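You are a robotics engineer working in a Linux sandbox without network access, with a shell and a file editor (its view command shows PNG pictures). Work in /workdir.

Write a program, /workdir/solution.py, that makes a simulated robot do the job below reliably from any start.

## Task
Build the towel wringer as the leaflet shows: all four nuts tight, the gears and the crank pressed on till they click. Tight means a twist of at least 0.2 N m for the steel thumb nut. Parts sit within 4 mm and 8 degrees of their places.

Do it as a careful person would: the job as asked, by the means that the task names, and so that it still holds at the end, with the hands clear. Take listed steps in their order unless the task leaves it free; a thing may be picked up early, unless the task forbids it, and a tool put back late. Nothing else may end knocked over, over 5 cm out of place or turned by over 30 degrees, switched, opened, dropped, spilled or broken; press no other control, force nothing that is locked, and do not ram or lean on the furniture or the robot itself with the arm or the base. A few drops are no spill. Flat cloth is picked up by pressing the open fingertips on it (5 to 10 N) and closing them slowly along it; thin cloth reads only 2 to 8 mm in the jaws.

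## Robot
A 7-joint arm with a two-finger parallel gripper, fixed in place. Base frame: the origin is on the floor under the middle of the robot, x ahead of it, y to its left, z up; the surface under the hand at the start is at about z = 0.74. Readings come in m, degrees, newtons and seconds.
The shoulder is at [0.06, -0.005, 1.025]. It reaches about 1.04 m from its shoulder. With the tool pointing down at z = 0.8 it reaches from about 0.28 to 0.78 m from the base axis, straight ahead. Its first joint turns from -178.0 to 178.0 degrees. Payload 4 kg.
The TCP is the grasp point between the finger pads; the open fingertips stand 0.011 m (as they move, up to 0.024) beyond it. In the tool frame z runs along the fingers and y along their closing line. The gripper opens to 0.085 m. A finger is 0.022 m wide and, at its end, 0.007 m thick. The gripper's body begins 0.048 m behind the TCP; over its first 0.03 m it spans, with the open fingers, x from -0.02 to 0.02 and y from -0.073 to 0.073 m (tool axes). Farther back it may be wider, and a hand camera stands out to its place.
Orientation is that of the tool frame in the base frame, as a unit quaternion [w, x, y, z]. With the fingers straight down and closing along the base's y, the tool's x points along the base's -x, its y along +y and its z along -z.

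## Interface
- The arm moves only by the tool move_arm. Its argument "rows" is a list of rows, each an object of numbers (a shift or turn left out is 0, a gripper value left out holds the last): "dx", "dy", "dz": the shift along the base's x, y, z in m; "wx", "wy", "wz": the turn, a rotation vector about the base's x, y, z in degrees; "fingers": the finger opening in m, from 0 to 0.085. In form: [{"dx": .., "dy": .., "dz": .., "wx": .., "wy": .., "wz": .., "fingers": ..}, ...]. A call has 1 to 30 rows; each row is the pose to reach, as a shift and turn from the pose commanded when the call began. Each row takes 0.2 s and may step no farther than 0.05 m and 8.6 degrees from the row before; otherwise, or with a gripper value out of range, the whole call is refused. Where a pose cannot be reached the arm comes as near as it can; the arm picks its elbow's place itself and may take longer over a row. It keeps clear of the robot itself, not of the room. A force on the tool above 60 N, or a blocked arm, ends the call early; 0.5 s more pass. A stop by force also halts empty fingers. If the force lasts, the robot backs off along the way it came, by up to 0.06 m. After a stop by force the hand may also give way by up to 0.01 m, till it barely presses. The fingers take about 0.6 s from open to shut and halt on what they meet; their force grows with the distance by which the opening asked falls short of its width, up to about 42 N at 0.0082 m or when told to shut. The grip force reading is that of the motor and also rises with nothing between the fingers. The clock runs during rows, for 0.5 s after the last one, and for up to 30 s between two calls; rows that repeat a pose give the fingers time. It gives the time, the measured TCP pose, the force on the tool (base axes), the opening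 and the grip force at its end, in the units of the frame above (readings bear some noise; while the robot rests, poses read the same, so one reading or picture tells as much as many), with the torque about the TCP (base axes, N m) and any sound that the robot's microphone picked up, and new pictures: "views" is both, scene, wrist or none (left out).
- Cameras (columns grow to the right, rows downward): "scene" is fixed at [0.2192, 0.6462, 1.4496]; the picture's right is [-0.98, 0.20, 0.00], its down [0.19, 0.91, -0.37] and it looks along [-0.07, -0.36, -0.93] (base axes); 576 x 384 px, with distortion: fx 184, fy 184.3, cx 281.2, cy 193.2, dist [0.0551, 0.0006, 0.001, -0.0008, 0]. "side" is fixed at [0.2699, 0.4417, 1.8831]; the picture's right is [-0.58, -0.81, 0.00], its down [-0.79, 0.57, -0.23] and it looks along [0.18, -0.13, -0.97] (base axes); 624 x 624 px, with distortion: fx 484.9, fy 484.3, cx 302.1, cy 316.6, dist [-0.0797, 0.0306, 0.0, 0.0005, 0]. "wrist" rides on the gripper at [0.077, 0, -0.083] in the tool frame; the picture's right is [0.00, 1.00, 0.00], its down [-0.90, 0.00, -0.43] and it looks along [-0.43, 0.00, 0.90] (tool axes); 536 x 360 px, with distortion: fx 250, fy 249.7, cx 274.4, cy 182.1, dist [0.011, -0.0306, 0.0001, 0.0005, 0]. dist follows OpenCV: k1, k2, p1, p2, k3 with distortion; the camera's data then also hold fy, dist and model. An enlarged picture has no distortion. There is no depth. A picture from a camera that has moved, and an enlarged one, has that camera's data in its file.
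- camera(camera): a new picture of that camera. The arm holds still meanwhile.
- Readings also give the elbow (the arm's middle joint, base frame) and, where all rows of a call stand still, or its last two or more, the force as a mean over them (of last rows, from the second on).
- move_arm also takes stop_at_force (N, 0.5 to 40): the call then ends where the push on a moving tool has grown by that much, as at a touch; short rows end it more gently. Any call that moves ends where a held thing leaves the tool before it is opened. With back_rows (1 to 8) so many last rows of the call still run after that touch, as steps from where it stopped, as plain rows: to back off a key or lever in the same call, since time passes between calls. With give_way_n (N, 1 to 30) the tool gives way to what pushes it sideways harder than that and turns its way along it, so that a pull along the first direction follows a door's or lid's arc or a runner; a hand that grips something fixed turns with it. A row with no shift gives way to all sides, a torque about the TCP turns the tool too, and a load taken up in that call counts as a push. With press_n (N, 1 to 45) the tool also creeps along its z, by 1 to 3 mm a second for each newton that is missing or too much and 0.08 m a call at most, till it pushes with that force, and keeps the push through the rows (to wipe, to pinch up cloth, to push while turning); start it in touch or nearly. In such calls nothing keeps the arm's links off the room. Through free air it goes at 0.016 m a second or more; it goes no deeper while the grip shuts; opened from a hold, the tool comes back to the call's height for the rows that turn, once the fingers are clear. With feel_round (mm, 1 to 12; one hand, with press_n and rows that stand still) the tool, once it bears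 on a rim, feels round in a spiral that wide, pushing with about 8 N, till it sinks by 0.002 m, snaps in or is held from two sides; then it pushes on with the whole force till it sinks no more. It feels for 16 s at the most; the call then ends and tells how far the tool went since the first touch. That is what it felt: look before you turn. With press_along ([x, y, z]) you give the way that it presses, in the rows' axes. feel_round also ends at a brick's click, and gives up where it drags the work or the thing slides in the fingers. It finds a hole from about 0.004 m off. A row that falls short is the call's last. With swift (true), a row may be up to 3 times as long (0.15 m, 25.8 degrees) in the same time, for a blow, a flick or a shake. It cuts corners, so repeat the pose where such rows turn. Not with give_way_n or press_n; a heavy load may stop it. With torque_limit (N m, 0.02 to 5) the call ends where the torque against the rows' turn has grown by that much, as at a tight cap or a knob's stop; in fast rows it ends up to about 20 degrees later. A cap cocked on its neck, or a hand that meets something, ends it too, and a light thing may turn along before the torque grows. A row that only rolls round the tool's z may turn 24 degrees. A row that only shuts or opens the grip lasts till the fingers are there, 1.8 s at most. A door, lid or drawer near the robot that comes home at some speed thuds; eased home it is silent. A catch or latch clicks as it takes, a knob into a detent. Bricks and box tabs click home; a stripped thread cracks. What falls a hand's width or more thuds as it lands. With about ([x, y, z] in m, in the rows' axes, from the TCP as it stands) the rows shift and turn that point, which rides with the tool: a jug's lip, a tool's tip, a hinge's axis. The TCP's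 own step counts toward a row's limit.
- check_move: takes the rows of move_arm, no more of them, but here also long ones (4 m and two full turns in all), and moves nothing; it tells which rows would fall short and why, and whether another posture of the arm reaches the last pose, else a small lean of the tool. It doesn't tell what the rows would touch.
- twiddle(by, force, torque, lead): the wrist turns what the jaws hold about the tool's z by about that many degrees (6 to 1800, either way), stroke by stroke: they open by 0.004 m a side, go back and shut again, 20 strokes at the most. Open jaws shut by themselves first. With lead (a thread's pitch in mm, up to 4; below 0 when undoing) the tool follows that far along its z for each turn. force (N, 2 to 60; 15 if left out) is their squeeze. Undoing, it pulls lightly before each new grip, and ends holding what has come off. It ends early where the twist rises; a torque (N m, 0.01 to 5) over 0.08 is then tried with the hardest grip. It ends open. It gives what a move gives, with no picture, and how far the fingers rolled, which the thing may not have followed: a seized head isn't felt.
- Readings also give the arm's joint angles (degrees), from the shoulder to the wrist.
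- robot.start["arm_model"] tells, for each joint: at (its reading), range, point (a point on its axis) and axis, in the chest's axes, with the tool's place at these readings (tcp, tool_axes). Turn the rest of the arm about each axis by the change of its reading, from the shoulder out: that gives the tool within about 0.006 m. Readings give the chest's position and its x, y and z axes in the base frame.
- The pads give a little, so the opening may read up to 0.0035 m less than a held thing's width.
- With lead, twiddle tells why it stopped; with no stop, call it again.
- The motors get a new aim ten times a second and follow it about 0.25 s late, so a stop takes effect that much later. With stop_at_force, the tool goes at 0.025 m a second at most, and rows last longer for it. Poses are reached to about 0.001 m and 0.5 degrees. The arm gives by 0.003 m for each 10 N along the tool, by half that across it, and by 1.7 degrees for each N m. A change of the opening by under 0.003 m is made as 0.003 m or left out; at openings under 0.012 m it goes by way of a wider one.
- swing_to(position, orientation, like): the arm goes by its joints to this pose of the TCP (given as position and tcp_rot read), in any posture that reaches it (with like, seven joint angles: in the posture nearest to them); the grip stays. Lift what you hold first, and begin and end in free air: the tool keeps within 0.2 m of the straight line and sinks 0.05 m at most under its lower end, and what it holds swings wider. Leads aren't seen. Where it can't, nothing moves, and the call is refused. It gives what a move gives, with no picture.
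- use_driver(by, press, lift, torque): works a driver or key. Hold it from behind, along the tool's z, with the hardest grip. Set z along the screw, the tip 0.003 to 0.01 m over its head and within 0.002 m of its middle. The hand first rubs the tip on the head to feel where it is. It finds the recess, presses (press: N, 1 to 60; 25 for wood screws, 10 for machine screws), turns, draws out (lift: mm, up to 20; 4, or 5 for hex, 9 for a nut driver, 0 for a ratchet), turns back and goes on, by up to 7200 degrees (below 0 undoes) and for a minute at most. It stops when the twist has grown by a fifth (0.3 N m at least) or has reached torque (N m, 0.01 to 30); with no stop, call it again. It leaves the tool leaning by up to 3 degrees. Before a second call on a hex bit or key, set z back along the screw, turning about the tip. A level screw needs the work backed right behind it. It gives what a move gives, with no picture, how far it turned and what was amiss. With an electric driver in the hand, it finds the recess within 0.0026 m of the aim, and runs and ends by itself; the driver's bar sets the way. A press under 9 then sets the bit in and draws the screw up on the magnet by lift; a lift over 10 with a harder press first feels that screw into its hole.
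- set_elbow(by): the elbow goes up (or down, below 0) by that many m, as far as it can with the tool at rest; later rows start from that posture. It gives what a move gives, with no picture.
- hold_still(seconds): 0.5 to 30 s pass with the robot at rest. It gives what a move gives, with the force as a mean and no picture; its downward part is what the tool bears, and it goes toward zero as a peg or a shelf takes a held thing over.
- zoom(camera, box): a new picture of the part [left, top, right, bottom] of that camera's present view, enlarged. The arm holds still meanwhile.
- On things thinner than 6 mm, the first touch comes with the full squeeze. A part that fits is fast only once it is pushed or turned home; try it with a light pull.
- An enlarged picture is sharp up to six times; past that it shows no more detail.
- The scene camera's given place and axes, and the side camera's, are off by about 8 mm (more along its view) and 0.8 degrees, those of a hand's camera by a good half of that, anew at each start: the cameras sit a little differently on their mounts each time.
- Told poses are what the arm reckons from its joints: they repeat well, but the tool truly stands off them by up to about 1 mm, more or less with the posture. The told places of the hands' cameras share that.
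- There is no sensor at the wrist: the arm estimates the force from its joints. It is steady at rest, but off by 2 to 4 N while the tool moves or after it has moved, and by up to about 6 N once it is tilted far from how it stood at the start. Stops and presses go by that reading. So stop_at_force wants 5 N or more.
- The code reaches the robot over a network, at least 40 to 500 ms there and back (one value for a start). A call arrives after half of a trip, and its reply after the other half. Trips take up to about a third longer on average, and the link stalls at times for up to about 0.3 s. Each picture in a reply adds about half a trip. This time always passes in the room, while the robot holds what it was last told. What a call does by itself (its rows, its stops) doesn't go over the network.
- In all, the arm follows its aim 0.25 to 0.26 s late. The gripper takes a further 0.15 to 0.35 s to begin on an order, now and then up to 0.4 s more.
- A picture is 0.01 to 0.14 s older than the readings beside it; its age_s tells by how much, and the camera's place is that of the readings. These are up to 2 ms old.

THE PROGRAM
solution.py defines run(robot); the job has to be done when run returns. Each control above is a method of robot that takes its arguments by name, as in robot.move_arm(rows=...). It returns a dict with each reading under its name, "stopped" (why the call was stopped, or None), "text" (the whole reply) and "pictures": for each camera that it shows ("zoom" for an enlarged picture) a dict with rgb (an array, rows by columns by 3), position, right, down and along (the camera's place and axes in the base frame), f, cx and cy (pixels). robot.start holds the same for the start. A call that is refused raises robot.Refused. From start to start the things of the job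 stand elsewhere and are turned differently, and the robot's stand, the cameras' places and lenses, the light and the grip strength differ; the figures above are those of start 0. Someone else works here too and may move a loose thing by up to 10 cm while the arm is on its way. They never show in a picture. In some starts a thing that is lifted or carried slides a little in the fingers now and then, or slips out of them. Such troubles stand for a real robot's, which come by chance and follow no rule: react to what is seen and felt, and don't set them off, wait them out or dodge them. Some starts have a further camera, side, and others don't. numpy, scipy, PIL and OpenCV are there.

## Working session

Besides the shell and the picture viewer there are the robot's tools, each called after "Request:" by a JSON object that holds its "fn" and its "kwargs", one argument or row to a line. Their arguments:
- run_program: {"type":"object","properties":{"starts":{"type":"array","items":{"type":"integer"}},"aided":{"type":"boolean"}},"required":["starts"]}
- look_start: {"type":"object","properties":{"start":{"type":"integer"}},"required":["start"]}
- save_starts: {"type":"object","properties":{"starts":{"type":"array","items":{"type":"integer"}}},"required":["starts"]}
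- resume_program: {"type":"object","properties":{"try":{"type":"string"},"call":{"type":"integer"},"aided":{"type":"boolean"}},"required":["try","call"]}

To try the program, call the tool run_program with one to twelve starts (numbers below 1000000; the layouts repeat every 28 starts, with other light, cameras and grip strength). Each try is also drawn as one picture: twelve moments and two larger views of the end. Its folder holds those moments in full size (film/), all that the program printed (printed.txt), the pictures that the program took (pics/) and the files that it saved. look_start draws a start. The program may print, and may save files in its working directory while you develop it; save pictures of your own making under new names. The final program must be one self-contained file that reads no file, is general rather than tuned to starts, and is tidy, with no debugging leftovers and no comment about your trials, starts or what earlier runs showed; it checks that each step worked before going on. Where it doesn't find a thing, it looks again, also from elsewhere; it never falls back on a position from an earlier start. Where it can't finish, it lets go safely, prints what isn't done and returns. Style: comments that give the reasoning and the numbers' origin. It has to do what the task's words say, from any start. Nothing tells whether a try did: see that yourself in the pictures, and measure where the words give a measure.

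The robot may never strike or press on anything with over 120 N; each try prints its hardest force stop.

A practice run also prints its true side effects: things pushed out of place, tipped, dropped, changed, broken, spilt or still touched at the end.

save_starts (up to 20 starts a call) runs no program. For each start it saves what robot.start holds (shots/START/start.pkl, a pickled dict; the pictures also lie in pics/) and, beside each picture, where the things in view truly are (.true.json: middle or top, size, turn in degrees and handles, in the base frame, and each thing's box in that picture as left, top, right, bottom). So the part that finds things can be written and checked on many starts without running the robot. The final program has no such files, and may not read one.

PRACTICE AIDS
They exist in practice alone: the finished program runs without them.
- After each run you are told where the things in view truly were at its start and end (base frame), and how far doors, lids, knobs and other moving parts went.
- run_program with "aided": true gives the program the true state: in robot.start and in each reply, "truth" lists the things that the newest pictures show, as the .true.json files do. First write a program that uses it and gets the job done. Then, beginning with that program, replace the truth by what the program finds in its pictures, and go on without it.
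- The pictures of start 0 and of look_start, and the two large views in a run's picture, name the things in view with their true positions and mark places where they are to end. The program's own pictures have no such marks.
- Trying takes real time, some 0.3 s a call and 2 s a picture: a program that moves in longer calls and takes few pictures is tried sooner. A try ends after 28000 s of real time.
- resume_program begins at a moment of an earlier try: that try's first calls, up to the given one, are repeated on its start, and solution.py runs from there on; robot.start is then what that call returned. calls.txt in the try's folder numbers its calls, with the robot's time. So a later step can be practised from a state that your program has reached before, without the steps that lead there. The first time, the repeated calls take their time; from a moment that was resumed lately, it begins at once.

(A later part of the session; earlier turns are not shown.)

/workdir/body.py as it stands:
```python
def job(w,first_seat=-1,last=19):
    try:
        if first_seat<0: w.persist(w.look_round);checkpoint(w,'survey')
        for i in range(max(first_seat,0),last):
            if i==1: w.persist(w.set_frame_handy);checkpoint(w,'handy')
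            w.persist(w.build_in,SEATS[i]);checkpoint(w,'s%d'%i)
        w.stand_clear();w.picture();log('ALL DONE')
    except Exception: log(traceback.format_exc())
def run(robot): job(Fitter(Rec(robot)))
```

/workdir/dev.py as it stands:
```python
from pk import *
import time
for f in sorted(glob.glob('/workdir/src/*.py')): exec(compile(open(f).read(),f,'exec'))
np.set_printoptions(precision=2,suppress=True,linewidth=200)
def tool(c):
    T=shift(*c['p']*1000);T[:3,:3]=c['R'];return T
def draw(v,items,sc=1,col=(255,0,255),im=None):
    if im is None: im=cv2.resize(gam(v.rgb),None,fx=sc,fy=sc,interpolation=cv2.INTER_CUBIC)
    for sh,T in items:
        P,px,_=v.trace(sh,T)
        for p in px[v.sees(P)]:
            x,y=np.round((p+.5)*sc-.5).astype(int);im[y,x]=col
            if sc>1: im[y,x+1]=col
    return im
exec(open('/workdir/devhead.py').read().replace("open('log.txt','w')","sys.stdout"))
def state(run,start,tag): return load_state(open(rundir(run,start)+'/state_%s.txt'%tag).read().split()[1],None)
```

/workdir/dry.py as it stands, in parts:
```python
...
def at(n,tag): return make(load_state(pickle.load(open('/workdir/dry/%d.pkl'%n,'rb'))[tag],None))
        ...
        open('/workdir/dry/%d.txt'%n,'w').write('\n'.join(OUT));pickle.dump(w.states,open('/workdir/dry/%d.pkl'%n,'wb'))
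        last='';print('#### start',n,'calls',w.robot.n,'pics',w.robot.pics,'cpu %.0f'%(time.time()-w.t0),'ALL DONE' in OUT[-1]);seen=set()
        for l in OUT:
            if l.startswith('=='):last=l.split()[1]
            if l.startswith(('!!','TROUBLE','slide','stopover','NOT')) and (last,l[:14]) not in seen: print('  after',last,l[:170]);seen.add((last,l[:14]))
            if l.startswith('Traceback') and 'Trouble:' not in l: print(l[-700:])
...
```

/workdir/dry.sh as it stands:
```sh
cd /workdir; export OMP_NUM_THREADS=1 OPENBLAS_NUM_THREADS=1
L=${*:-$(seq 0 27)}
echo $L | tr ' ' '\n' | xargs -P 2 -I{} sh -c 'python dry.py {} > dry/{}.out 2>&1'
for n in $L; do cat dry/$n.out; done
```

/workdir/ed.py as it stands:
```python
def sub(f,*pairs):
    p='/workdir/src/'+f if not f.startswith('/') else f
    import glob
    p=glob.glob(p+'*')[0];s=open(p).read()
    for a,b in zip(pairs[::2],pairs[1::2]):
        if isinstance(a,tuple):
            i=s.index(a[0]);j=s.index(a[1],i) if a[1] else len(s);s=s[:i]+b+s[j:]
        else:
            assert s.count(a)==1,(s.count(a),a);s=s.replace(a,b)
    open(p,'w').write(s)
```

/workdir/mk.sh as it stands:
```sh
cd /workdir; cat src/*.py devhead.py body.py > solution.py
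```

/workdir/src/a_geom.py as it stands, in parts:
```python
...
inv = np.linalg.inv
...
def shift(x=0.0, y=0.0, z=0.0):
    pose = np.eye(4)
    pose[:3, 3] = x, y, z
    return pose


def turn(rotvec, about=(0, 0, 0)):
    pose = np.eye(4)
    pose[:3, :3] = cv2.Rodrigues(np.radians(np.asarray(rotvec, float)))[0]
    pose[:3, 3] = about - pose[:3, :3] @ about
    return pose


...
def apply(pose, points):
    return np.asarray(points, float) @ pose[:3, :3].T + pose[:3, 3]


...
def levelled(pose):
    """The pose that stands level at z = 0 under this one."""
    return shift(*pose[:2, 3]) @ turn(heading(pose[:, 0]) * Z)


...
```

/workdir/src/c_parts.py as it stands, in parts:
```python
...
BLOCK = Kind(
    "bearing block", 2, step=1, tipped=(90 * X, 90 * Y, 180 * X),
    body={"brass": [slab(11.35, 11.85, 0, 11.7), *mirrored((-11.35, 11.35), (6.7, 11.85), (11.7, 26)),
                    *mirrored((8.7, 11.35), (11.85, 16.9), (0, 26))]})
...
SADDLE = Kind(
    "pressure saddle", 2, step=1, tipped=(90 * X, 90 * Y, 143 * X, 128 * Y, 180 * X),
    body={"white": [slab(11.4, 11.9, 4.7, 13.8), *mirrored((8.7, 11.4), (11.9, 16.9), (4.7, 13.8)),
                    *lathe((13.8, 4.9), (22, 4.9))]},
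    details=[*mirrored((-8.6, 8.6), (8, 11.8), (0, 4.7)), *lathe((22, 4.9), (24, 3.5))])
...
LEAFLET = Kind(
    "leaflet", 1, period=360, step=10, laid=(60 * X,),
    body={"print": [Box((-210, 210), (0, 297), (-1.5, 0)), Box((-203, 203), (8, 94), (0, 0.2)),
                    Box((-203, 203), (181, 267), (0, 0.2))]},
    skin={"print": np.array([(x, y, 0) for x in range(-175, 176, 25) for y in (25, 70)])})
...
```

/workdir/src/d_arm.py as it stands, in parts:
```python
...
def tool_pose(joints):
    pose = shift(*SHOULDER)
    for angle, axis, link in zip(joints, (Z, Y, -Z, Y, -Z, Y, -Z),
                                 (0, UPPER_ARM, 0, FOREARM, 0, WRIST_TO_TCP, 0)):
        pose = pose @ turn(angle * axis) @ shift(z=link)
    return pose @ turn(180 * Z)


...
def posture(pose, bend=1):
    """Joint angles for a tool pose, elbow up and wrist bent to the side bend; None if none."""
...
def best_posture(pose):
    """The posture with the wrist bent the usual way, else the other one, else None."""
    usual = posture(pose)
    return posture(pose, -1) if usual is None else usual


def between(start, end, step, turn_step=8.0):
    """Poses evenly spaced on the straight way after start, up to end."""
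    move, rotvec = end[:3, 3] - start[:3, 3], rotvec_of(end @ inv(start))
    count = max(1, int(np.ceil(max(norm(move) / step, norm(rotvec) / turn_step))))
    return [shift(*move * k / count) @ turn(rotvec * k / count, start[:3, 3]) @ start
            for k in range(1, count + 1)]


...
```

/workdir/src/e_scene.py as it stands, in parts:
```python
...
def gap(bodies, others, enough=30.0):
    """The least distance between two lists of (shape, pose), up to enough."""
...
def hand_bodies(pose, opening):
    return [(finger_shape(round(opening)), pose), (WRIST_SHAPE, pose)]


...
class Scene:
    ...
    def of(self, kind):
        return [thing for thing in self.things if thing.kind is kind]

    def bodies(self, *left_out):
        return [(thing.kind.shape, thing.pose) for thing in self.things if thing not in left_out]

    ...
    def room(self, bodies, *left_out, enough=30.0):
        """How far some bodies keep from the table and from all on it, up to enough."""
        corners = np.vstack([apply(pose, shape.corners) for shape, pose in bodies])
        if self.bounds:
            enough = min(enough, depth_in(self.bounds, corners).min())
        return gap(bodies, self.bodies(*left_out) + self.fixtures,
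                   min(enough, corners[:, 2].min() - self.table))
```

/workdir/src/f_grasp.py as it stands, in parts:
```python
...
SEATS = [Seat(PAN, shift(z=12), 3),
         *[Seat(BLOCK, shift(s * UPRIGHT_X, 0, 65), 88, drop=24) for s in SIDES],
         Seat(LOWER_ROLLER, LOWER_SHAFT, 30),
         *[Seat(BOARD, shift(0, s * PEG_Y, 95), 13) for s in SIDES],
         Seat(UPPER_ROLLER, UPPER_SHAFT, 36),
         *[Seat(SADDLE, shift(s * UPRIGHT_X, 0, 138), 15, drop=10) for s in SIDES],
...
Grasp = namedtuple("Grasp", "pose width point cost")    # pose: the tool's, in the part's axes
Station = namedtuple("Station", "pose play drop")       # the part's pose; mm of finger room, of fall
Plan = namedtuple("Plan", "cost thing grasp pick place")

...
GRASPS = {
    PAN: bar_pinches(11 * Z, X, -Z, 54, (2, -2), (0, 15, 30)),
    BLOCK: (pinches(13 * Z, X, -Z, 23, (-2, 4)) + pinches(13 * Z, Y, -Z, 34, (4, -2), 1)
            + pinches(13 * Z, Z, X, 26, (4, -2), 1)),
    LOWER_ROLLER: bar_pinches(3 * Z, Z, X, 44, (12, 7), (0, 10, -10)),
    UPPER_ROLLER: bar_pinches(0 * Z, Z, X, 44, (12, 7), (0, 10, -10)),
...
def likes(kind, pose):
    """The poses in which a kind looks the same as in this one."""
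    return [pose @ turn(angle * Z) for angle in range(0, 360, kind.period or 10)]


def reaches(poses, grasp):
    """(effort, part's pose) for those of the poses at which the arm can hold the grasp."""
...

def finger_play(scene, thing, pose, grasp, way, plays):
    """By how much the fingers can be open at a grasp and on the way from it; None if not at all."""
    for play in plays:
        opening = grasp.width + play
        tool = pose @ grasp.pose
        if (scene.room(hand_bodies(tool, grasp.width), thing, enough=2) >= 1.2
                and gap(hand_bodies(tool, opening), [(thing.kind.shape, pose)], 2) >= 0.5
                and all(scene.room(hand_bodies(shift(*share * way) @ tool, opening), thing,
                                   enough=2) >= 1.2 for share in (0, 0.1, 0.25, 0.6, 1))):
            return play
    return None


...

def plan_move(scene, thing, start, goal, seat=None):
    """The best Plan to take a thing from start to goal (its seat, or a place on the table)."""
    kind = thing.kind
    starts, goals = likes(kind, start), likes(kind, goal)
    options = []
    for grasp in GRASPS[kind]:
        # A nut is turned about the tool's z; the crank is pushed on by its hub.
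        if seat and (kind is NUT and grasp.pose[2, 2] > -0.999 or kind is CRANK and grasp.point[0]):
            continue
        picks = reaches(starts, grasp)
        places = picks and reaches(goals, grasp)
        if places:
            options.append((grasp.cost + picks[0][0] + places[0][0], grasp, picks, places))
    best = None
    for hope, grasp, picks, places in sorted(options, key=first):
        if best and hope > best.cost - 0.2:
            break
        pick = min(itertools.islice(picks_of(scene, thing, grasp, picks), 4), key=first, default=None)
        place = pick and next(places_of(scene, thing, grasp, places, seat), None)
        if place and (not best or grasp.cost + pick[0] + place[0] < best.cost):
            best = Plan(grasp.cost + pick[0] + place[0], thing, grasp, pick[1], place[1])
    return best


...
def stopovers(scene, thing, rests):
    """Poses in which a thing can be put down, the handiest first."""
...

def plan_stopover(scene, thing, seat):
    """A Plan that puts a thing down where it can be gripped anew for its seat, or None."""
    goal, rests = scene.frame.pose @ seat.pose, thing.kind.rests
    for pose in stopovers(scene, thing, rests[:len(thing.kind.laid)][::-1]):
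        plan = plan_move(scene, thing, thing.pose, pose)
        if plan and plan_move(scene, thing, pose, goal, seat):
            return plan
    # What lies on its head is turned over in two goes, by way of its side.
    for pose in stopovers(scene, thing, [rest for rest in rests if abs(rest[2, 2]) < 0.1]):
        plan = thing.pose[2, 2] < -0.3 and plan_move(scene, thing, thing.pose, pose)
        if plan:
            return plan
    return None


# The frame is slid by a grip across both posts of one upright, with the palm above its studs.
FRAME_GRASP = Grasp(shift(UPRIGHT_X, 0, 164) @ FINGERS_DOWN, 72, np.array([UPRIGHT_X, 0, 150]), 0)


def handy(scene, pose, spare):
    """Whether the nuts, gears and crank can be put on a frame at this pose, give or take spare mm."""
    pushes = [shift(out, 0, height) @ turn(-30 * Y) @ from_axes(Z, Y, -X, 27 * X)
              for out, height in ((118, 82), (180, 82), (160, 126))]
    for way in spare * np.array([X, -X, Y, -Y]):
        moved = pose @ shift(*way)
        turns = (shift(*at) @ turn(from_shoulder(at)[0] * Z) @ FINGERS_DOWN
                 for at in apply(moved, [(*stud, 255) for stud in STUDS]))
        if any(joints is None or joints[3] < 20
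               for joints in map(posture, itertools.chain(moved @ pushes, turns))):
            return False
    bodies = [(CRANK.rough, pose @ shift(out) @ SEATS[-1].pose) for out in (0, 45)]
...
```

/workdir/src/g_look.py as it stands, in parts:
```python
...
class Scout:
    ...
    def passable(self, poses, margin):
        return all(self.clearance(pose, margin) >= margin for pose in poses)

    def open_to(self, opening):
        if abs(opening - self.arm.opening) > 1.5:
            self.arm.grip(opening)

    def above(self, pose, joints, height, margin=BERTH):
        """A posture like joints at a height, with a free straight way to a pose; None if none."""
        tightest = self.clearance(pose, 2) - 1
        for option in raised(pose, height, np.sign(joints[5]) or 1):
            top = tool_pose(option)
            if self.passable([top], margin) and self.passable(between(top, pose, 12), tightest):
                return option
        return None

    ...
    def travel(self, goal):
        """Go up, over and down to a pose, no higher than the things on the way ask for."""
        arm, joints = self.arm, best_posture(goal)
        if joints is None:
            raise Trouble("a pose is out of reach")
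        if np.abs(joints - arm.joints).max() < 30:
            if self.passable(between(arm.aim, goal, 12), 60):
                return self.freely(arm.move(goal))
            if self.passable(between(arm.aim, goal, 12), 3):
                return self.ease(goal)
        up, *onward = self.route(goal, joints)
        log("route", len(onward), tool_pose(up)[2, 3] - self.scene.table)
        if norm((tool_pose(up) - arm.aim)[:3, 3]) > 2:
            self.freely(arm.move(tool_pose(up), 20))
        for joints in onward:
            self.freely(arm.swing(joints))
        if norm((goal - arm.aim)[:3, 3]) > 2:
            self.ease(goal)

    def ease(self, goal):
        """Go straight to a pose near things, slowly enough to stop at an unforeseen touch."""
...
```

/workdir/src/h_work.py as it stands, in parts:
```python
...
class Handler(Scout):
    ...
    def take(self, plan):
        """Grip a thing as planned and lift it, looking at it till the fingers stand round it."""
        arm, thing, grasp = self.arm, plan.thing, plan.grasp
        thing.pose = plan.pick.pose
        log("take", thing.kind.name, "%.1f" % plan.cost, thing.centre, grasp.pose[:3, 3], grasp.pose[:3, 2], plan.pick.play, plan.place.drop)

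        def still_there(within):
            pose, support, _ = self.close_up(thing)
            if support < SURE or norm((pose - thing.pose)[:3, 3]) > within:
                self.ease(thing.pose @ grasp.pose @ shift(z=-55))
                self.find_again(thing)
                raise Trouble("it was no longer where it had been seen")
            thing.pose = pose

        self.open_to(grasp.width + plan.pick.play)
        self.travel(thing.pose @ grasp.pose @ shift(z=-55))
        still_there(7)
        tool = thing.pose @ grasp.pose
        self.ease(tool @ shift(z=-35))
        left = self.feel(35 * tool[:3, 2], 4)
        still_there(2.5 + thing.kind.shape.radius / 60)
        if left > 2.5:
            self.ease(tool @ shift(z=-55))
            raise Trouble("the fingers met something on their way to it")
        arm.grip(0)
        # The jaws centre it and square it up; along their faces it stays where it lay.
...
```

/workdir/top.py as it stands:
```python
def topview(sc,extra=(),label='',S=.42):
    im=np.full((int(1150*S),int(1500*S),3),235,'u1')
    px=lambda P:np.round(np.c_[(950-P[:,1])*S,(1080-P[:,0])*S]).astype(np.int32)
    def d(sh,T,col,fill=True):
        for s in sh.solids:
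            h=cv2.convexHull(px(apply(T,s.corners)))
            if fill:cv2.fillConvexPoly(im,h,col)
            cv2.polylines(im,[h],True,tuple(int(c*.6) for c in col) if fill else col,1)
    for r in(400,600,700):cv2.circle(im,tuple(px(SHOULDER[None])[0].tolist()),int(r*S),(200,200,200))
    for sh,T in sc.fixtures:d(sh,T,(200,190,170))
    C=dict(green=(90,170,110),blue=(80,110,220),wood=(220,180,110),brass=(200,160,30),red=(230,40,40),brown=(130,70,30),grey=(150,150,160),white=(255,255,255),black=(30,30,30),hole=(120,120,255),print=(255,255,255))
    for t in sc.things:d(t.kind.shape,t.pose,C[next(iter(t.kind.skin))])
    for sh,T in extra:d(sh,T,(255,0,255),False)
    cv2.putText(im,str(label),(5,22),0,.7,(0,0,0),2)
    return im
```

View /workdir/m.jpg

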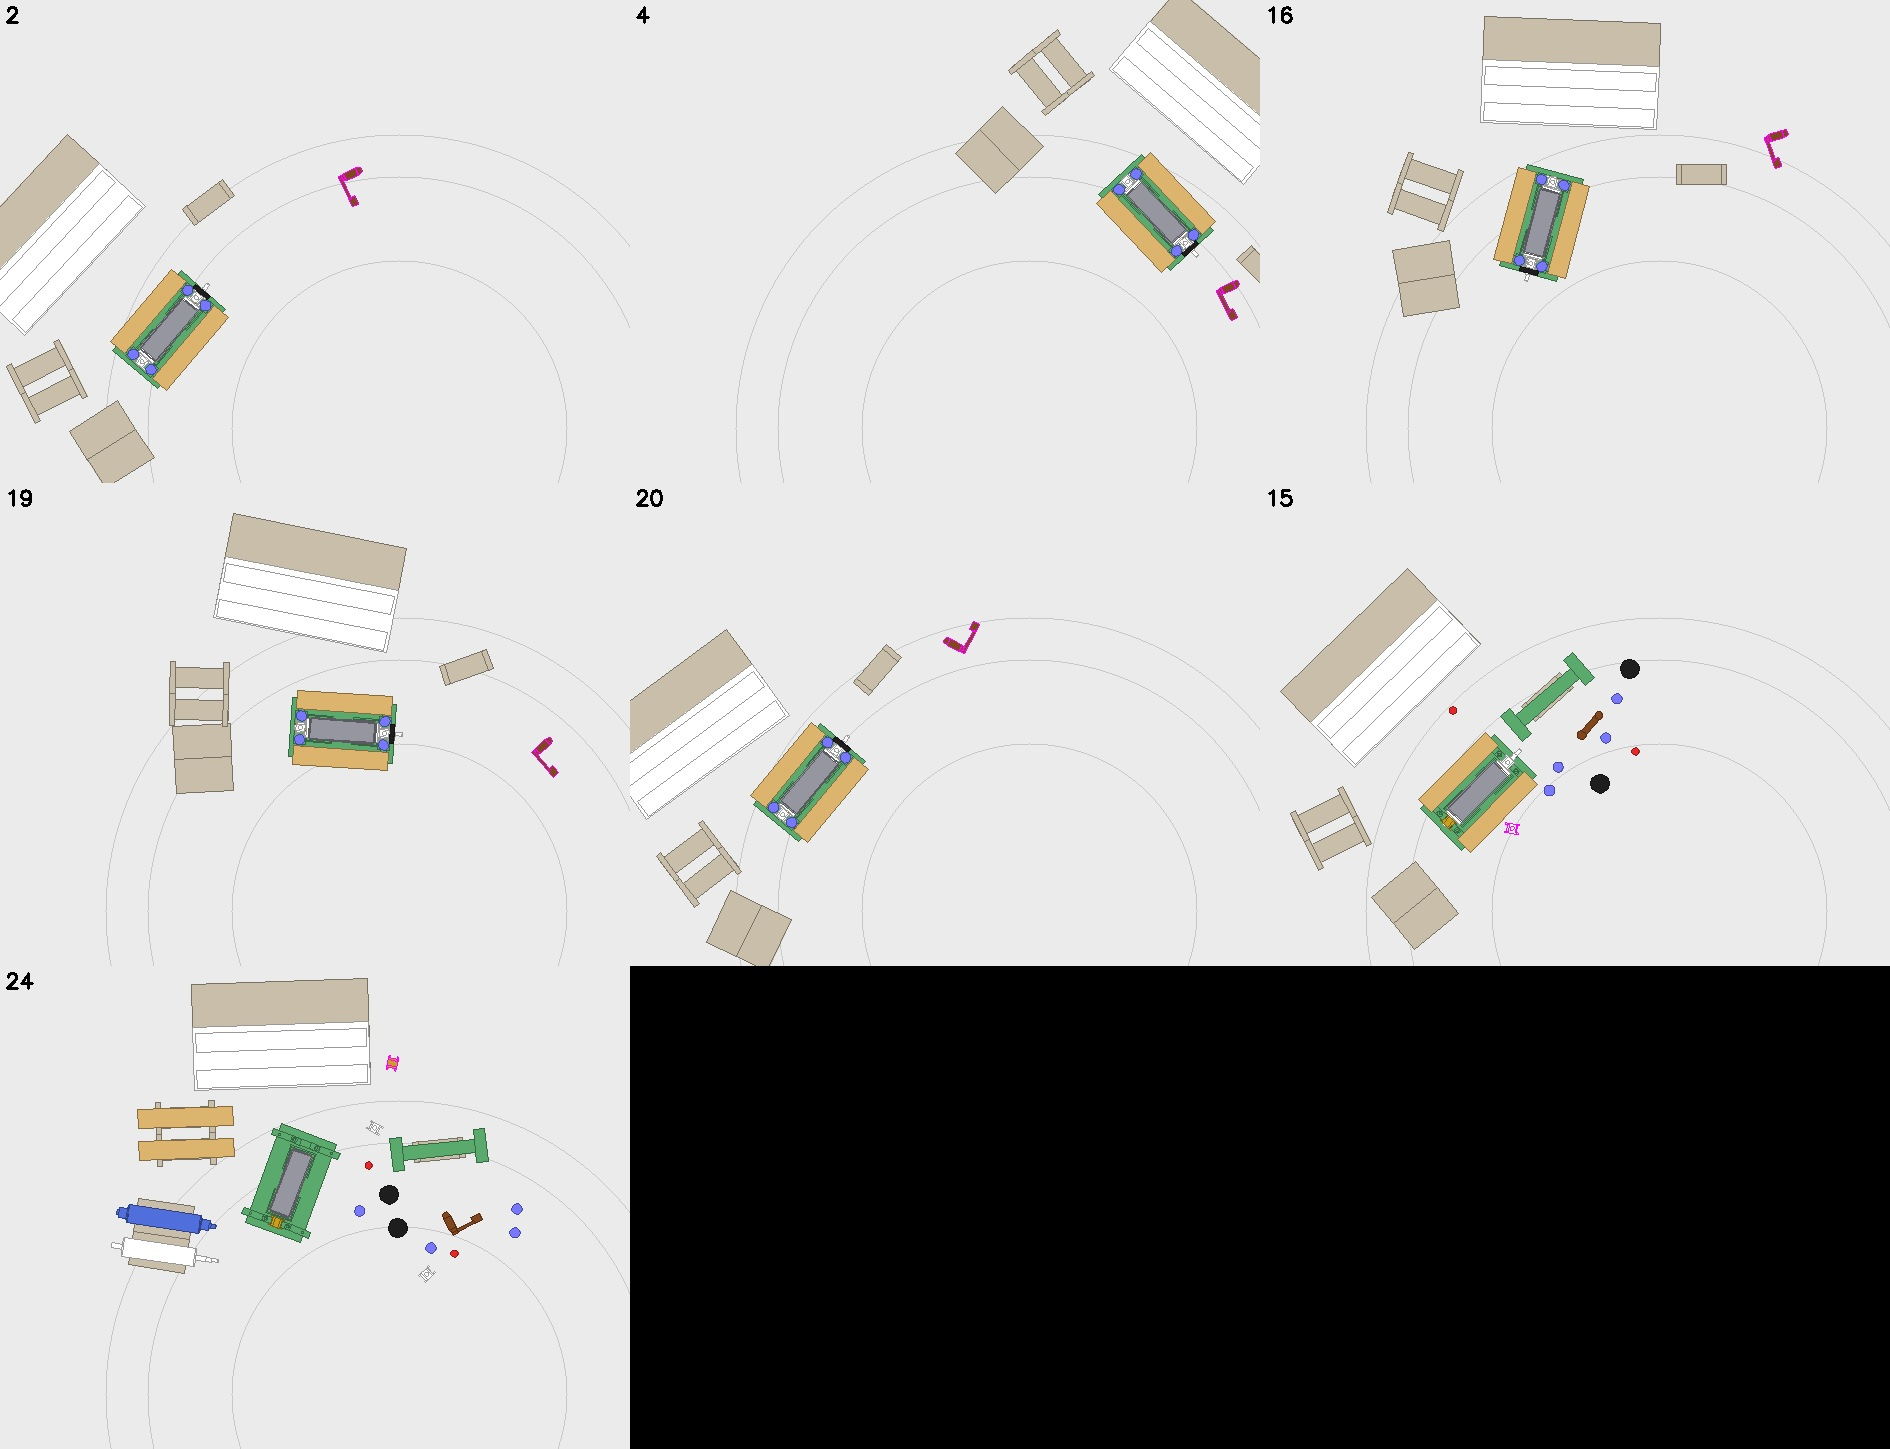

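```bash
cd /workdir && cat > t.py <<'E'
exec(open('dry.py').read())
for n,k in((24,1),(15,7)):
    w=at(n,'s%d'%k);sc=w.scene;seat=SEATS[k+1];t=[t for t in sc.of(seat.kind) if t.built_in is None][0]
    print(apply(inv(levelled(sc.of(LEAFLET)[0].pose)),t.centre),apply(inv(sc.frame.pose),t.centre))
    seen=set()
    for g in GRASPS[t.kind]:
        for e,p in reaches(likes(t.kind,t.pose),g):
            T=p@g.pose;key=tuple(T[:3].round(1).ravel()+0)
            if key in seen:continue
            seen.add(key);H=hand_bodies(T,g.width+5)
            print(g.width,T[:3,2],best_posture(T).round(),best_posture(T@shift(z=-60)) is not None,'fing %.1f wrist %.1f'%tuple(gap([h],sc.bodies(t)+sc.fixtures) for h in H),'table %.1f'%min(apply(T,h[0].corners)[:,2].min()-sc.table for h in H),'self %.1f'%gap(H,[(t.kind.shape,p)]))
E
python t.py
```

```text
[263.49  48.92 753.37] [-352.56  126.73   13.  ]
23 [ 0.95 -0.18 -0.26] [  9.  73.   0.  93. 158.  62.   5.] True fing -1.8 wrist -10.6 table -56.1 self 2.6
23 [ 0.95 -0.18 -0.26] [  9.  74.   0.  92. 158.  61.   6.] True fing -1.8 wrist -11.1 table -57.7 self 2.6
23 [ 0.85 -0.16 -0.5 ] [  8.  64.   0.  91. 153.  37.  13.] True fing -0.7 wrist -12.5 table -20.6 self 2.6
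23 [ 0.85 -0.16 -0.5 ] [  8.  65.   0.  90. 152.  37.  13.] True fing -0.7 wrist -12.5 table -23.6 self 2.7
23 [ 0.69 -0.13 -0.71] [  6.  60.   0.  81. 113.  13.  55.] True fing 0.1 wrist 2.6 table 6.8 self 2.7
23 [ 0.69 -0.13 -0.71] [  6.  61.   0.  80. 112.  13.  56.] True fing -0.5 wrist 2.6 table 2.6 self 2.6
23 [ 0.49 -0.09 -0.87] [  4.  62.   0.  64.  17.  27. 151.] True fing -3.9 wrist 29.4 table 9.5 self 2.6
23 [ 0.49 -0.09 -0.87] [  4.  62.   0.  63.  17.  27. 152.] True fing -9.0 wrist 26.2 table 4.3 self 2.6
23 [ 0.25 -0.05 -0.97] [  3.  72.   0.  32.   4.  61. 165.] True fing -11.4 wrist 23.5 table 12.4 self 2.6
23 [ 0.25 -0.05 -0.97] [  3.  73.   0.  31.   4.  61. 165.] True fing -13.9 wrist 21.2 table 6.6 self 2.6
23 [ 0.25 -0.05 -0.97] [  3.  72.   0.  32.   4.  61. -15.] True fing -11.4 wrist 15.3 table 12.4 self 2.6
23 [ 0.25 -0.05 -0.97] [  3.  73.   0.  31.   4.  61. -15.] True fing -13.9 wrist 14.6 table 6.6 self 2.6
23 [ 0.49 -0.09 -0.87] [  4.  62.   0.  64.  17.  27. -29.] True fing -3.9 wrist 30.0 table 9.5 self 2.6
23 [ 0.49 -0.09 -0.87] [  4.  62.   0.  63.  17.  27. -28.] True fing -9.0 wrist 30.0 table 4.3 self 2.6
23 [ 0.69 -0.13 -0.71] [   6.   60.    0.   81.  113.   13. -125.] True fing 0.1 wrist 30.0 table 6.8 self 2.6
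23 [ 0.69 -0.13 -0.71] [   6.   61.    0.   80.  112.   13. -124.] True fing -0.5 wrist 30.0 table 2.6 self 2.6
23 [ 0.85 -0.16 -0.5 ] [  8.  64.   0.  91. -27. -37.  13.] True fing -0.7 wrist 13.7 table 4.6 self 2.6
23 [ 0.85 -0.16 -0.5 ] [   8.   65.    0.   90.  152.   37. -167.] True fing -0.7 wrist 13.2 table 1.6 self 2.6
[ -42.3  -366.34  752.21] [  -4.15 -118.29   11.92]
23 [-0.1  -0.7  -0.71] [68. 67.  0. 63. 10. 94. 10.] True fing -18.5 wrist -40.9 table 0.3 self 2.6
23 [-0.1  -0.7  -0.71] [68. 67.  0. 63. 10. 94. 10.] True fing -19.5 wrist -40.4 table 2.4 self 2.6
23 [-0.07 -0.5  -0.87] [67. 55.  0. 82.  8. 72. 11.] True fing -18.2 wrist -21.5 table 2.3 self 2.6
23 [-0.07 -0.5  -0.87] [67. 55.  0. 81.  8. 73. 11.] True fing -16.6 wrist -21.5 table 4.9 self 2.6
23 [-0.04 -0.26 -0.97] [64. 45.  0. 99.  6. 51. 14.] True fing -16.3 wrist -13.5 table 4.8 self 2.6
23 [ 0.04  0.26 -0.97] [ 55.  34.   0. 130. -69.   7. -84.] True fing -4.8 wrist 19.3 table 4.8 self 2.6
23 [-0.04 -0.26 -0.97] [64. 45.  0. 98.  6. 51. 14.] True fing -16.3 wrist -12.3 table 7.7 self 2.6
23 [ 0.04  0.26 -0.97] [ 55.  34.   0. 130. -66.   7. -88.] True fing -4.8 wrist 22.2 table 7.7 self 2.6
23 [ 0. -0. -1.] [ 61.  37.   0. 115.   0.  28.  22.] True fing -17.6 wrist 8.3 table 7.6 self 2.6
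23 [ 0. -0. -1.] [  61.   37.    0.  115.    0.   28. -158.] True fing -17.6 wrist 18.3 table 7.6 self 2.6
23 [ 0. -0. -1.] [ 61.  37.   0. 115.   0.  28.  22.] True fing -17.6 wrist 9.4 table 10.6 self 2.6
23 [ 0. -0. -1.] [  61.   37.    0.  115.    0.   28. -158.] True fing -17.6 wrist 21.3 table 10.6 self 2.6
23 [-0.04 -0.26 -0.97] [  64.   45.    0.   99.    6.   51. -166.] True fing -16.3 wrist 4.4 table 4.8 self 2.6
23 [ 0.04  0.26 -0.97] [ 55.  34.   0. 130. -69.   7.  96.] True fing -4.8 wrist 14.6 table 4.8 self 2.6
23 [-0.04 -0.26 -0.97] [  64.   45.    0.   98.    6.   51. -166.] True fing -16.3 wrist 7.3 table 7.7 self 2.6
23 [ 0.04  0.26 -0.97] [ 55.  34.   0. 130. -66.   7.  92.] True fing -4.8 wrist 17.5 table 7.7 self 2.6
34 [-0.96  0.13 -0.26] [ 31.  81.   0.  64. -38. 103. -22.] False fing -19.3 wrist -27.7 table -61.6 self 2.6
34 [-0.96  0.13 -0.26] [ 31.  81.   0.  63. -38. 104. -22.] False fing -19.3 wrist -27.7 table -60.3 self 2.6
34 [-0.86  0.12 -0.5 ] [ 33.  69.   0.  76. -35.  88. -22.] True fing -19.2 wrist -27.0 table -27.7 self 2.6
34 [-0.86  0.12 -0.5 ] [ 33.  69.   0.  75. -34.  88. -22.] True fing -18.3 wrist -27.0 table -25.2 self 2.6
34 [-0.7   0.1  -0.71] [ 37.  59.   0.  88. -31.  72. -24.] True fing -18.1 wrist -44.4 table -0.9 self 2.6
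34 [-0.7   0.1  -0.71] [ 36.  59.   0.  87. -31.  73. -24.] True fing -18.0 wrist -42.9 table 2.6 self 2.6
34 [-0.5   0.07 -0.87] [ 42.  49.   0.  98. -28.  56. -30.] True fing -19.2 wrist -23.7 table 0.8 self 2.6
34 [ 0.5  -0.07 -0.87] [ 85.  43.   0. 121.  62.  35.  30.] True fing -4.5 wrist 21.9 table 0.8 self 2.6
34 [-0.5   0.07 -0.87] [ 42.  49.   0.  98. -27.  57. -30.] True fing -16.5 wrist -23.7 table 5.1 self 2.6
34 [ 0.5  -0.07 -0.87] [ 85.  42.   0. 121.  60.  35.  31.] True fing -4.5 wrist 23.3 table 5.1 self 2.6
34 [-0.26  0.04 -0.97] [ 50.  42.   0. 107. -20.  40. -42.] True fing -12.4 wrist -8.4 table 3.1 self 2.6
34 [ 0.26 -0.04 -0.97] [ 73.  38.   0. 119.  37.  25.  65.] True fing -14.1 wrist 13.5 table 3.1 self 2.6
34 [-0.26  0.04 -0.97] [ 50.  41.   0. 107. -20.  41. -42.] True fing -12.4 wrist -8.4 table 7.9 self 2.6
34 [ 0.26 -0.04 -0.97] [ 73.  37.   0. 119.  36.  25.  66.] True fing -14.1 wrist 16.9 table 7.9 self 2.6
34 [ 0. -0. -1.] [ 61.  38.   0. 115.   0.  27. -68.] True fing -19.2 wrist 5.5 table 5.8 self 2.6
34 [ 0. -0. -1.] [ 61.  38.   0. 115.   0.  27. 112.] True fing -19.2 wrist 15.5 table 5.8 self 2.6
34 [ 0. -0. -1.] [ 61.  37.   0. 115.   0.  28. -68.] True fing -19.2 wrist 10.5 table 10.8 self 2.6
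34 [ 0. -0. -1.] [ 61.  37.   0. 115.   0.  28. 112.] True fing -19.2 wrist 20.5 table 10.8 self 2.6
34 [-0.26  0.04 -0.97] [ 50.  42.   0. 107. -20.  40. 138.] True fing -12.4 wrist 1.7 table 3.1 self 2.6
34 [ 0.26 -0.04 -0.97] [  73.   38.    0.  119.   37.   25. -115.] True fing -14.1 wrist 13.0 table 3.1 self 2.6
34 [-0.26  0.04 -0.97] [ 50.  41.   0. 107. -20.  41. 138.] True fing -12.4 wrist 6.1 table 7.9 self 2.6
34 [ 0.26 -0.04 -0.97] [  73.   37.    0.  119.   36.   25. -114.] True fing -14.1 wrist 16.8 table 7.9 self 2.6
34 [-0.5   0.07 -0.87] [ 42.  49.   0.  98. -28.  56. 150.] True fing -19.2 wrist -23.7 table 0.8 self 2.6
34 [ 0.5  -0.07 -0.87] [  85.   43.    0.  121.   62.   35. -150.] True fing -4.5 wrist 21.6 table 0.8 self 2.6
34 [-0.5   0.07 -0.87] [ 42.  49.   0.  98. -27.  57. 150.] True fing -16.5 wrist -23.7 table 5.1 self 2.6
34 [ 0.5  -0.07 -0.87] [  85.   42.    0.  121.   60.   35. -149.] True fing -4.5 wrist 23.3 table 5.1 self 2.6
34 [-0.7   0.1  -0.71] [ 37.  59.   0.  88. -31.  72. 156.] True fing -18.1 wrist -44.4 table -0.9 self 2.6
34 [-0.7   0.1  -0.71] [ 36.  59.   0.  87. -31.  73. 156.] True fing -18.0 wrist -42.9 table 2.6 self 2.6
34 [-0.86  0.12 -0.5 ] [ 33.  69.   0.  76. -35.  88. 158.] True fing -19.2 wrist -27.0 table -2.0 self 2.6
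34 [-0.86  0.12 -0.5 ] [ 33.  69.   0.  75. -34.  88. 158.] True fing -18.3 wrist -27.0 table 0.5 self 2.6
34 [-0.96  0.13 -0.26] [ 31.  81.   0.  64. -38. 103. 158.] False fing -19.3 wrist -27.7 table -12.3 self 2.6
34 [-0.96  0.13 -0.26] [ 31.  81.   0.  63. -38. 104. 158.] False fing -19.3 wrist -27.7 table -11.0 self 2.6
```

```bash
cd /workdir && python - <<'E'
from ed import sub
sub('f_','''Station = namedtuple("Station", "pose play drop")       # the part's pose; mm of finger room, of fall
''','''# The part's pose, the tool's in its axes, and the mm by which the fingers open and the part falls.
Station = namedtuple("Station", "pose tool play drop")
''',('def finger_play(','def plan_move('),'''def finger_play(scene, thing, pose, tool, width, way, plays):
    """By how much the fingers can be open round a thing and on the way off it; None if not at all."""
    if (scene.room(hand_bodies(tool, width), thing, enough=2) < 1.2
            or not follows(best_posture(tool), [shift(*share * way) @ tool for share in (0.3, 0.6, 1)])):
        return None
    for play in plays:
        if (gap(hand_bodies(tool, width + play), [(thing.kind.shape, pose)], 2) >= 1.5
                and all(scene.room(hand_bodies(shift(*share * way) @ tool, width + play), thing,
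                                   enough=2) >= 1.2 for share in (0, 0.1, 0.25, 0.6, 1))):
            return play
    return None


def picks_of(scene, thing, grasp, reached):
    """(effort, Station) for those of the reached poses at which the fingers get at a thing."""
    # A small thing in a tight spot may be taken askew: the jaws turn it square as they shut.
    skews = (0, 12, -12, 24, -24) if thing.kind in (BLOCK, SADDLE) else (0,)
    for (effort, pose), skew in itertools.product(reached, skews):
        tool = turn(skew * Z, apply(pose, grasp.point)) @ pose @ grasp.pose
        play = finger_play(scene, thing, pose, tool, grasp.width, -60 * tool[:3, 2],
                           np.array([14, 9, 5]) + abs(skew) / 2)
        if play:
            yield effort + (14 - play) / 8 + abs(skew) / 2, Station(pose, inv(pose) @ tool, play, 0)


def places_of(scene, thing, grasp, reached, seat):
    """(effort, Station) for those of the reached poses at which the fingers can leave a thing."""
    way = scene.frame.pose[:3, :3] @ seat.out * (seat.entry + 30) if seat else 40 * Z
    for (effort, pose), drop in itertools.product(reached, range(0, (seat.drop if seat else 0) + 1, 2)):
        held = shift(z=drop) @ pose
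        play = finger_play(scene, thing, held, held @ grasp.pose, grasp.width, way, (8,))
        if play:
            yield effort + drop / 12, Station(pose, grasp.pose, play, drop)


''',('def plan_stopover(','# The frame is slid by'),'''def plan_stopover(scene, thing, seat):
    """A Plan that puts a thing down where it can be gripped anew for its seat, or None."""
    kind = thing.kind

    def by_way_of(rests, onward):
        # The cheapest of the first few stopovers that lead on, and the costs from each that does.
        options, costs = [], []
        for pose in stopovers(scene, thing, rests):
            cost = onward(pose)
            if cost < np.inf:
                costs.append((cost, pose))
                plan = plan_move(scene, thing, thing.pose, pose)
                options += [(plan.cost + cost, plan)] if plan else []
            if len(options) == 6 or len(costs) == 16:
                break
        return min(options, key=first, default=(0, None))[1], sorted(costs, key=first)

    def cost_of(start, goal, seat=None):
        plan = plan_move(scene, thing, start, goal, seat)
        return plan.cost if plan else np.inf

    plan, lasts = by_way_of([kind.rests[len(kind.laid) - 1]],
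                            lambda pose: cost_of(pose, scene.frame.pose @ seat.pose, seat))
    # What lies on its head, or with its top away from the robot, is stood up in two goes.
    return plan or by_way_of(
        [rest for rest in kind.rests if abs(rest[2, 2]) < 0.1],
        lambda pose: min([cost + cost_of(pose, last) for cost, last in lasts[:8]], default=np.inf))[0]


''',"itertools.islice(picks_of(scene, thing, grasp, picks), 4)","itertools.islice(picks_of(scene, thing, grasp, picks), 3)",
"for (effort, pose), skew in itertools.product(reached, skews)","for skew, (effort, pose) in itertools.product(skews, reached)")
sub('d_','''def between(''','''def follows(joints, poses):
    """Whether the arm gets from a posture (or None) through near poses without a leap of a joint."""
    for pose in poses if joints is not None else ():
        before, joints = joints, posture(pose, np.sign(joints[5]) or 1)
        if joints is None or np.abs(joints - before).max() > 50:
            return False
    return joints is not None


def between(''')
sub('g_','''            top = tool_pose(option)
            if self.passable([top], margin) and self.passable(between(top, pose, 12), tightest):
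''','''            way = between(pose, tool_pose(option), 12)
            # The wrist's two rolls may trade against each other, but neither can go round.
            if (np.abs(option - joints).max() < 120 and self.passable(way[-1:], margin)
                    and self.passable(way, tightest)):
''','''        for joints in onward:
''','''        # In rows the elbow wanders; set right first, it swings the way that was checked.
        for joints in [up] * int(np.abs(up - arm.joints).max() > 15) + onward:
''')
sub('h_','''                self.ease(thing.pose @ grasp.pose @ shift(z=-55))''','''                self.ease(thing.pose @ pick.tool @ shift(z=-55))''',
'''        self.open_to(grasp.width + plan.pick.play)
        self.travel(thing.pose @ grasp.pose @ shift(z=-55))
        still_there(7)
        tool = thing.pose @ grasp.pose''','''        self.open_to(grasp.width + pick.play)
        self.travel(thing.pose @ pick.tool @ shift(z=-55))
        still_there(7)
        tool = thing.pose @ pick.tool''','''        arm, thing, grasp = self.arm, plan.thing, plan.grasp
        thing.pose = plan.pick.pose''','''        arm, thing, grasp, pick = self.arm, plan.thing, plan.grasp, plan.pick
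        thing.pose = pick.pose''')
E
sed -i "s/('!!','TROUBLE','slide','stopover','NOT')/('!!','TROUBLE','NOT')/; s/'ALL DONE' in OUT\[-1\])/'stopovers',sum(l.startswith('stopover') for l in OUT),'vias',sum(l.startswith('route 2') for l in OUT),'ALL DONE' in OUT[-1])/" dry.py; sh dry.sh
```

```text
#### start 0 calls 539 pics 149 cpu 28 stopovers 1 vias 0 True
#### start 1 calls 549 pics 152 cpu 29 stopovers 1 vias 0 True
#### start 2 calls 580 pics 160 cpu 35 stopovers 3 vias 0 True
#### start 3 calls 597 pics 164 cpu 41 stopovers 4 vias 0 True
#### start 4 calls 598 pics 164 cpu 44 stopovers 4 vias 0 True
#### start 5 calls 411 pics 120 cpu 23 stopovers 0 vias 0 False
  after s14 !! survey
  after s14 TROUBLE it is nowhere to be seen
#### start 6 calls 585 pics 160 cpu 34 stopovers 2 vias 0 True
  after s4 !! hand touches 0.2 rows ['persist', 'build_in', 'insert', 'let_go', 'grip', 'follow']
#### start 7 calls 545 pics 152 cpu 35 stopovers 1 vias 0 True
#### start 8 calls 533 pics 149 cpu 33 stopovers 1 vias 0 True
#### start 9 calls 532 pics 149 cpu 30 stopovers 1 vias 0 True
#### start 10 calls 552 pics 152 cpu 33 stopovers 1 vias 0 True
#### start 11 calls 566 pics 156 cpu 38 stopovers 2 vias 0 True
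#### start 12 calls 567 pics 156 cpu 30 stopovers 2 vias 0 True
#### start 13 calls 587 pics 160 cpu 36 stopovers 2 vias 0 True
#### start 14 calls 548 pics 152 cpu 32 stopovers 1 vias 0 True
#### start 15 calls 524 pics 145 cpu 31 stopovers 0 vias 0 True
#### start 16 calls 581 pics 160 cpu 42 stopovers 3 vias 0 True
#### start 17 calls 540 pics 149 cpu 31 stopovers 1 vias 0 True
#### start 18 calls 569 pics 156 cpu 43 stopovers 2 vias 0 True
#### start 19 calls 558 pics 153 cpu 42 stopovers 2 vias 0 True
  after s16 !! hand touches -0.3 rows ['fetch', 'take', 'take', 'feel', 'move', 'follow']
#### start 20 calls 556 pics 156 cpu 35 stopovers 2 vias 0 True
#### start 21 calls 535 pics 149 cpu 33 stopovers 1 vias 0 True
#### start 22 calls 559 pics 153 cpu 34 stopovers 2 vias 0 True
#### start 23 calls 546 pics 153 cpu 42 stopovers 2 vias 0 True
#### start 24 calls 551 pics 152 cpu 35 stopovers 1 vias 0 True
#### start 25 calls 533 pics 149 cpu 32 stopovers 1 vias 1 True
#### start 26 calls 555 pics 153 cpu 36 stopovers 2 vias 0 True
#### start 27 calls 544 pics 149 cpu 31 stopovers 1 vias 0 True
```

```bash
cd /workdir && python - <<'E'
from ed import sub
sub('f_','''            yield effort + (14 - play) / 8 + abs(skew) / 2, Station(pose, inv(pose) @ tool, play, 0)
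''','''            hand = [body for back in (0, 25, 50) for body in hand_bodies(tool @ shift(z=-back), grasp.width)]
            tight = 10 - gap(hand, scene.bodies(thing) + scene.fixtures, 10)
            yield (effort + (14 - play) / 8 + tight / 6 + abs(skew) / 2,
                   Station(pose, inv(pose) @ tool, play, 0))
''',"(0, 0.1, 0.25, 0.6, 1)","(0, 0.1, 0.25, 0.45, 0.7, 1)")
E
sh dry.sh 19 3; sh mk.sh
```

```text
#### start 19 calls 558 pics 153 cpu 46 stopovers 2 vias 0 True
#### start 3 calls 597 pics 164 cpu 46 stopovers 4 vias 0 True
```

Request:
{"fn": "run_program", "kwargs": {
  "starts": [3,6,25],
  "aided": true
}}

```text
start 3: the program ran to its end; ended at 620 s after 250 calls; force stops 0; side effects: wr bearing1 on the floor; picture: runs/029_start3/film.png
truly, at the start (base frame, m): wringer frame middle [0.662, -0.239, 0.841], turned 148.0 degrees; drip pan middle [0.444, -0.145, 0.751], turned 63.0 degrees; bearing block middle [0.657, -0.472, 0.753], turned 62.0 degrees; pressure saddle middle [0.478, -0.356, 0.752], turned 35.0 degrees; coil spring middle [0.268, -0.53, 0.753], turned 114.0 degrees; bearing block middle [0.417, -0.392, 0.753], turned 55.0 degrees; pressure saddle middle [0.356, -0.268, 0.752], turned -144.0 degrees; coil spring middle [0.614, -0.435, 0.753], turned 0.0 degrees; lower roller middle [0.698, 0.117, 0.768], turned 135.0 degrees; upper roller middle [0.761, 0.067, 0.768], turned 135.0 degrees; feed board middle [0.89, -0.04, 0.762], turned -111.0 degrees; feed board middle [0.961, -0.066, 0.762], turned -111.0 degrees; bridge middle [0.47, -0.535, 0.762], turned -116.0 degrees; steel thumb nut middle [0.305, -0.468, 0.747], turned 179.0 degrees; steel thumb nut middle [0.455, -0.264, 0.747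], turned 103.0 degrees; steel thumb nut middle [0.318, -0.689, 0.747], turned 121.0 degrees
truly, at the end (base frame, m): wringer frame middle [0.609, -0.148, 0.841], turned 122.0 degrees; drip pan middle [0.611, -0.148, 0.763], turned 122.0 degrees; bearing block middle [0.556, -0.063, 0.818], turned -58.0 degrees; pressure saddle middle [0.478, -0.356, 0.752], turned 35.0 degrees; coil spring middle [0.268, -0.53, 0.753], turned 114.0 degrees; bearing block middle [-0.162, 1.598, 0.013], turned -153.0 degrees; pressure saddle middle [0.356, -0.268, 0.752], turned -144.0 degrees; coil spring middle [0.614, -0.435, 0.753], turned 0.0 degrees; lower roller middle [0.698, 0.117, 0.768], turned 135.0 degrees; upper roller middle [0.761, 0.067, 0.768], turned 135.0 degrees; feed board middle [0.89, -0.04, 0.762], turned -111.0 degrees; feed board middle [0.961, -0.066, 0.762], turned -111.0 degrees; bridge middle [0.47, -0.535, 0.762], turned -116.0 degrees; steel thumb nut middle [0.305, -0.468, 0.747], turned 179.0 degrees; steel thumb nut middle [0.455, -0.264, 0.747], turned 103.0 degrees; steel thumb nut middle [0.318, -0.689, 0.747], turned 121.0 degrees

start 6: the program ran to its end; ended at 444 s after 185 calls; force stops 0; side effects: none; picture: runs/029_start6/film.png
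truly, at the start (base frame, m): wringer frame middle [0.374, 0.548, 0.841], turned -136.0 degrees; drip pan middle [0.238, 0.365, 0.751], turned -52.0 degrees; bearing block middle [0.746, 0.169, 0.753], turned -115.0 degrees; pressure saddle middle [0.611, 0.236, 0.752], turned -115.0 degrees; coil spring middle [0.422, 0.293, 0.753], turned 151.0 degrees; bearing block middle [0.495, 0.148, 0.753], turned 151.0 degrees; pressure saddle middle [0.483, 0.353, 0.752], turned -94.0 degrees; coil spring middle [0.384, 0.213, 0.753], turned -148.0 degrees; lower roller middle [0.035, 0.628, 0.768], turned -117.0 degrees; upper roller middle [0.065, 0.703, 0.768], turned -118.0 degrees; feed board middle [0.235, 0.742, 0.762], turned -26.0 degrees; feed board middle [0.269, 0.81, 0.762], turned -26.0 degrees; bridge middle [0.624, 0.369, 0.762], turned -44.0 degrees; steel thumb nut middle [0.569, 0.293, 0.747], turned 146.0 degrees; steel thumb nut middle [0.665, 0.599, 0.747], turned 69.0 degrees; steel thumb nut middle [0.391, 0.339, 0.747], turned 5.0 degrees
truly, at the end (base frame, m): wringer frame middle [0.3, 0.522, 0.841], turned -103.0 degrees; drip pan middle [0.299, 0.522, 0.763], turned -103.0 degrees; bearing block middle [0.746, 0.169, 0.753], turned -115.0 degrees; pressure saddle middle [0.611, 0.236, 0.752], turned -115.0 degrees; coil spring middle [0.422, 0.293, 0.753], turned 151.0 degrees; bearing block middle [0.495, 0.148, 0.753], turned 151.0 degrees; pressure saddle middle [0.483, 0.353, 0.752], turned -94.0 degrees; coil spring middle [0.384, 0.213, 0.753], turned -148.0 degrees; lower roller middle [0.035, 0.628, 0.768], turned -117.0 degrees; upper roller middle [0.065, 0.703, 0.768], turned -118.0 degrees; feed board middle [0.235, 0.742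, 0.762], turned -26.0 degrees; feed board middle [0.269, 0.81, 0.762], turned -26.0 degrees; bridge middle [0.624, 0.369, 0.762], turned -44.0 degrees; steel thumb nut middle [0.569, 0.293, 0.747], turned 146.0 degrees; steel thumb nut middle [0.665, 0.599, 0.747], turned 69.0 degrees; steel thumb nut middle [0.391, 0.339, 0.747], turned 5.0 degrees

start 25: the program ran to its end; ended at 560 s after 269 calls; force stops 0; side effects: none; picture: runs/029_start25/film.png
truly, at the start (base frame, m): wringer frame middle [0.573, 0.187, 0.841], turned -91.0 degrees; drip pan middle [0.4, 0.236, 0.751], turned -108.0 degrees; bearing block middle [0.477, -0.14, 0.753], turned -39.0 degrees; pressure saddle middle [0.431, 0.051, 0.752], turned -115.0 degrees; coil spring middle [0.739, -0.053, 0.753], turned -159.0 degrees; bearing block middle [0.73, 0.205, 0.753], turned 110.0 degrees; pressure saddle middle [0.396, -0.109, 0.752], turned 29.0 degrees; coil spring middle [0.514, 0.019, 0.753], turned -81.0 degrees; lower roller middle [0.369, 0.507, 0.768], turned -174.0 degrees; upper roller middle [0.448, 0.524, 0.768], turned -174.0 degrees; feed board middle [0.639, 0.511, 0.762], turned -57.0 degrees; feed board middle [0.703, 0.553, 0.762], turned -57.0 degrees; bridge middle [0.636, -0.077, 0.762], turned -92.0 degrees; steel thumb nut middle [0.712, 0.05, 0.747], turned 84.0 degrees; steel thumb nut middle [0.672, -0.291, 0.747], turned 163.0 degrees; steel thumb nut middle [0.736, -0.105, 0.747], turned -4.0 degrees
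truly, at the end (base frame, m): wringer frame middle [0.573, 0.187, 0.841], turned -91.0 degrees; drip pan middle [0.573, 0.188, 0.763], turned -92.0 degrees; bearing block middle [0.571, 0.088, 0.818], turned -91.0 degrees; pressure saddle middle [0.431, 0.051, 0.752], turned -115.0 degrees; coil spring middle [0.739, -0.053, 0.753], turned -159.0 degrees; bearing block middle [0.576, 0.288, 0.818], turned 89.0 degrees; pressure saddle middle [0.396, -0.109, 0.752], turned 29.0 degrees; coil spring middle [0.514, 0.019, 0.753], turned -81.0 degrees; lower roller middle [0.573, 0.173, 0.823], turned 179.0 degrees; upper roller middle [0.448, 0.524, 0.768], turned -175.0 degrees; feed board middle [0.639, 0.186, 0.839], turned 89.0 degrees; feed board middle [0.74, 0.575, 0.754], turned -57.0 degrees; bridge middle [0.636, -0.077, 0.762], turned -92.0 degrees; steel thumb nut middle [0.712, 0.05, 0.747], turned 84.0 degrees; steel thumb nut middle [0.672, -0.291, 0.747], turned 163.0 degrees; steel thumb nut middle [0.736, -0.105, 0.747], turned -4.0 degrees
```

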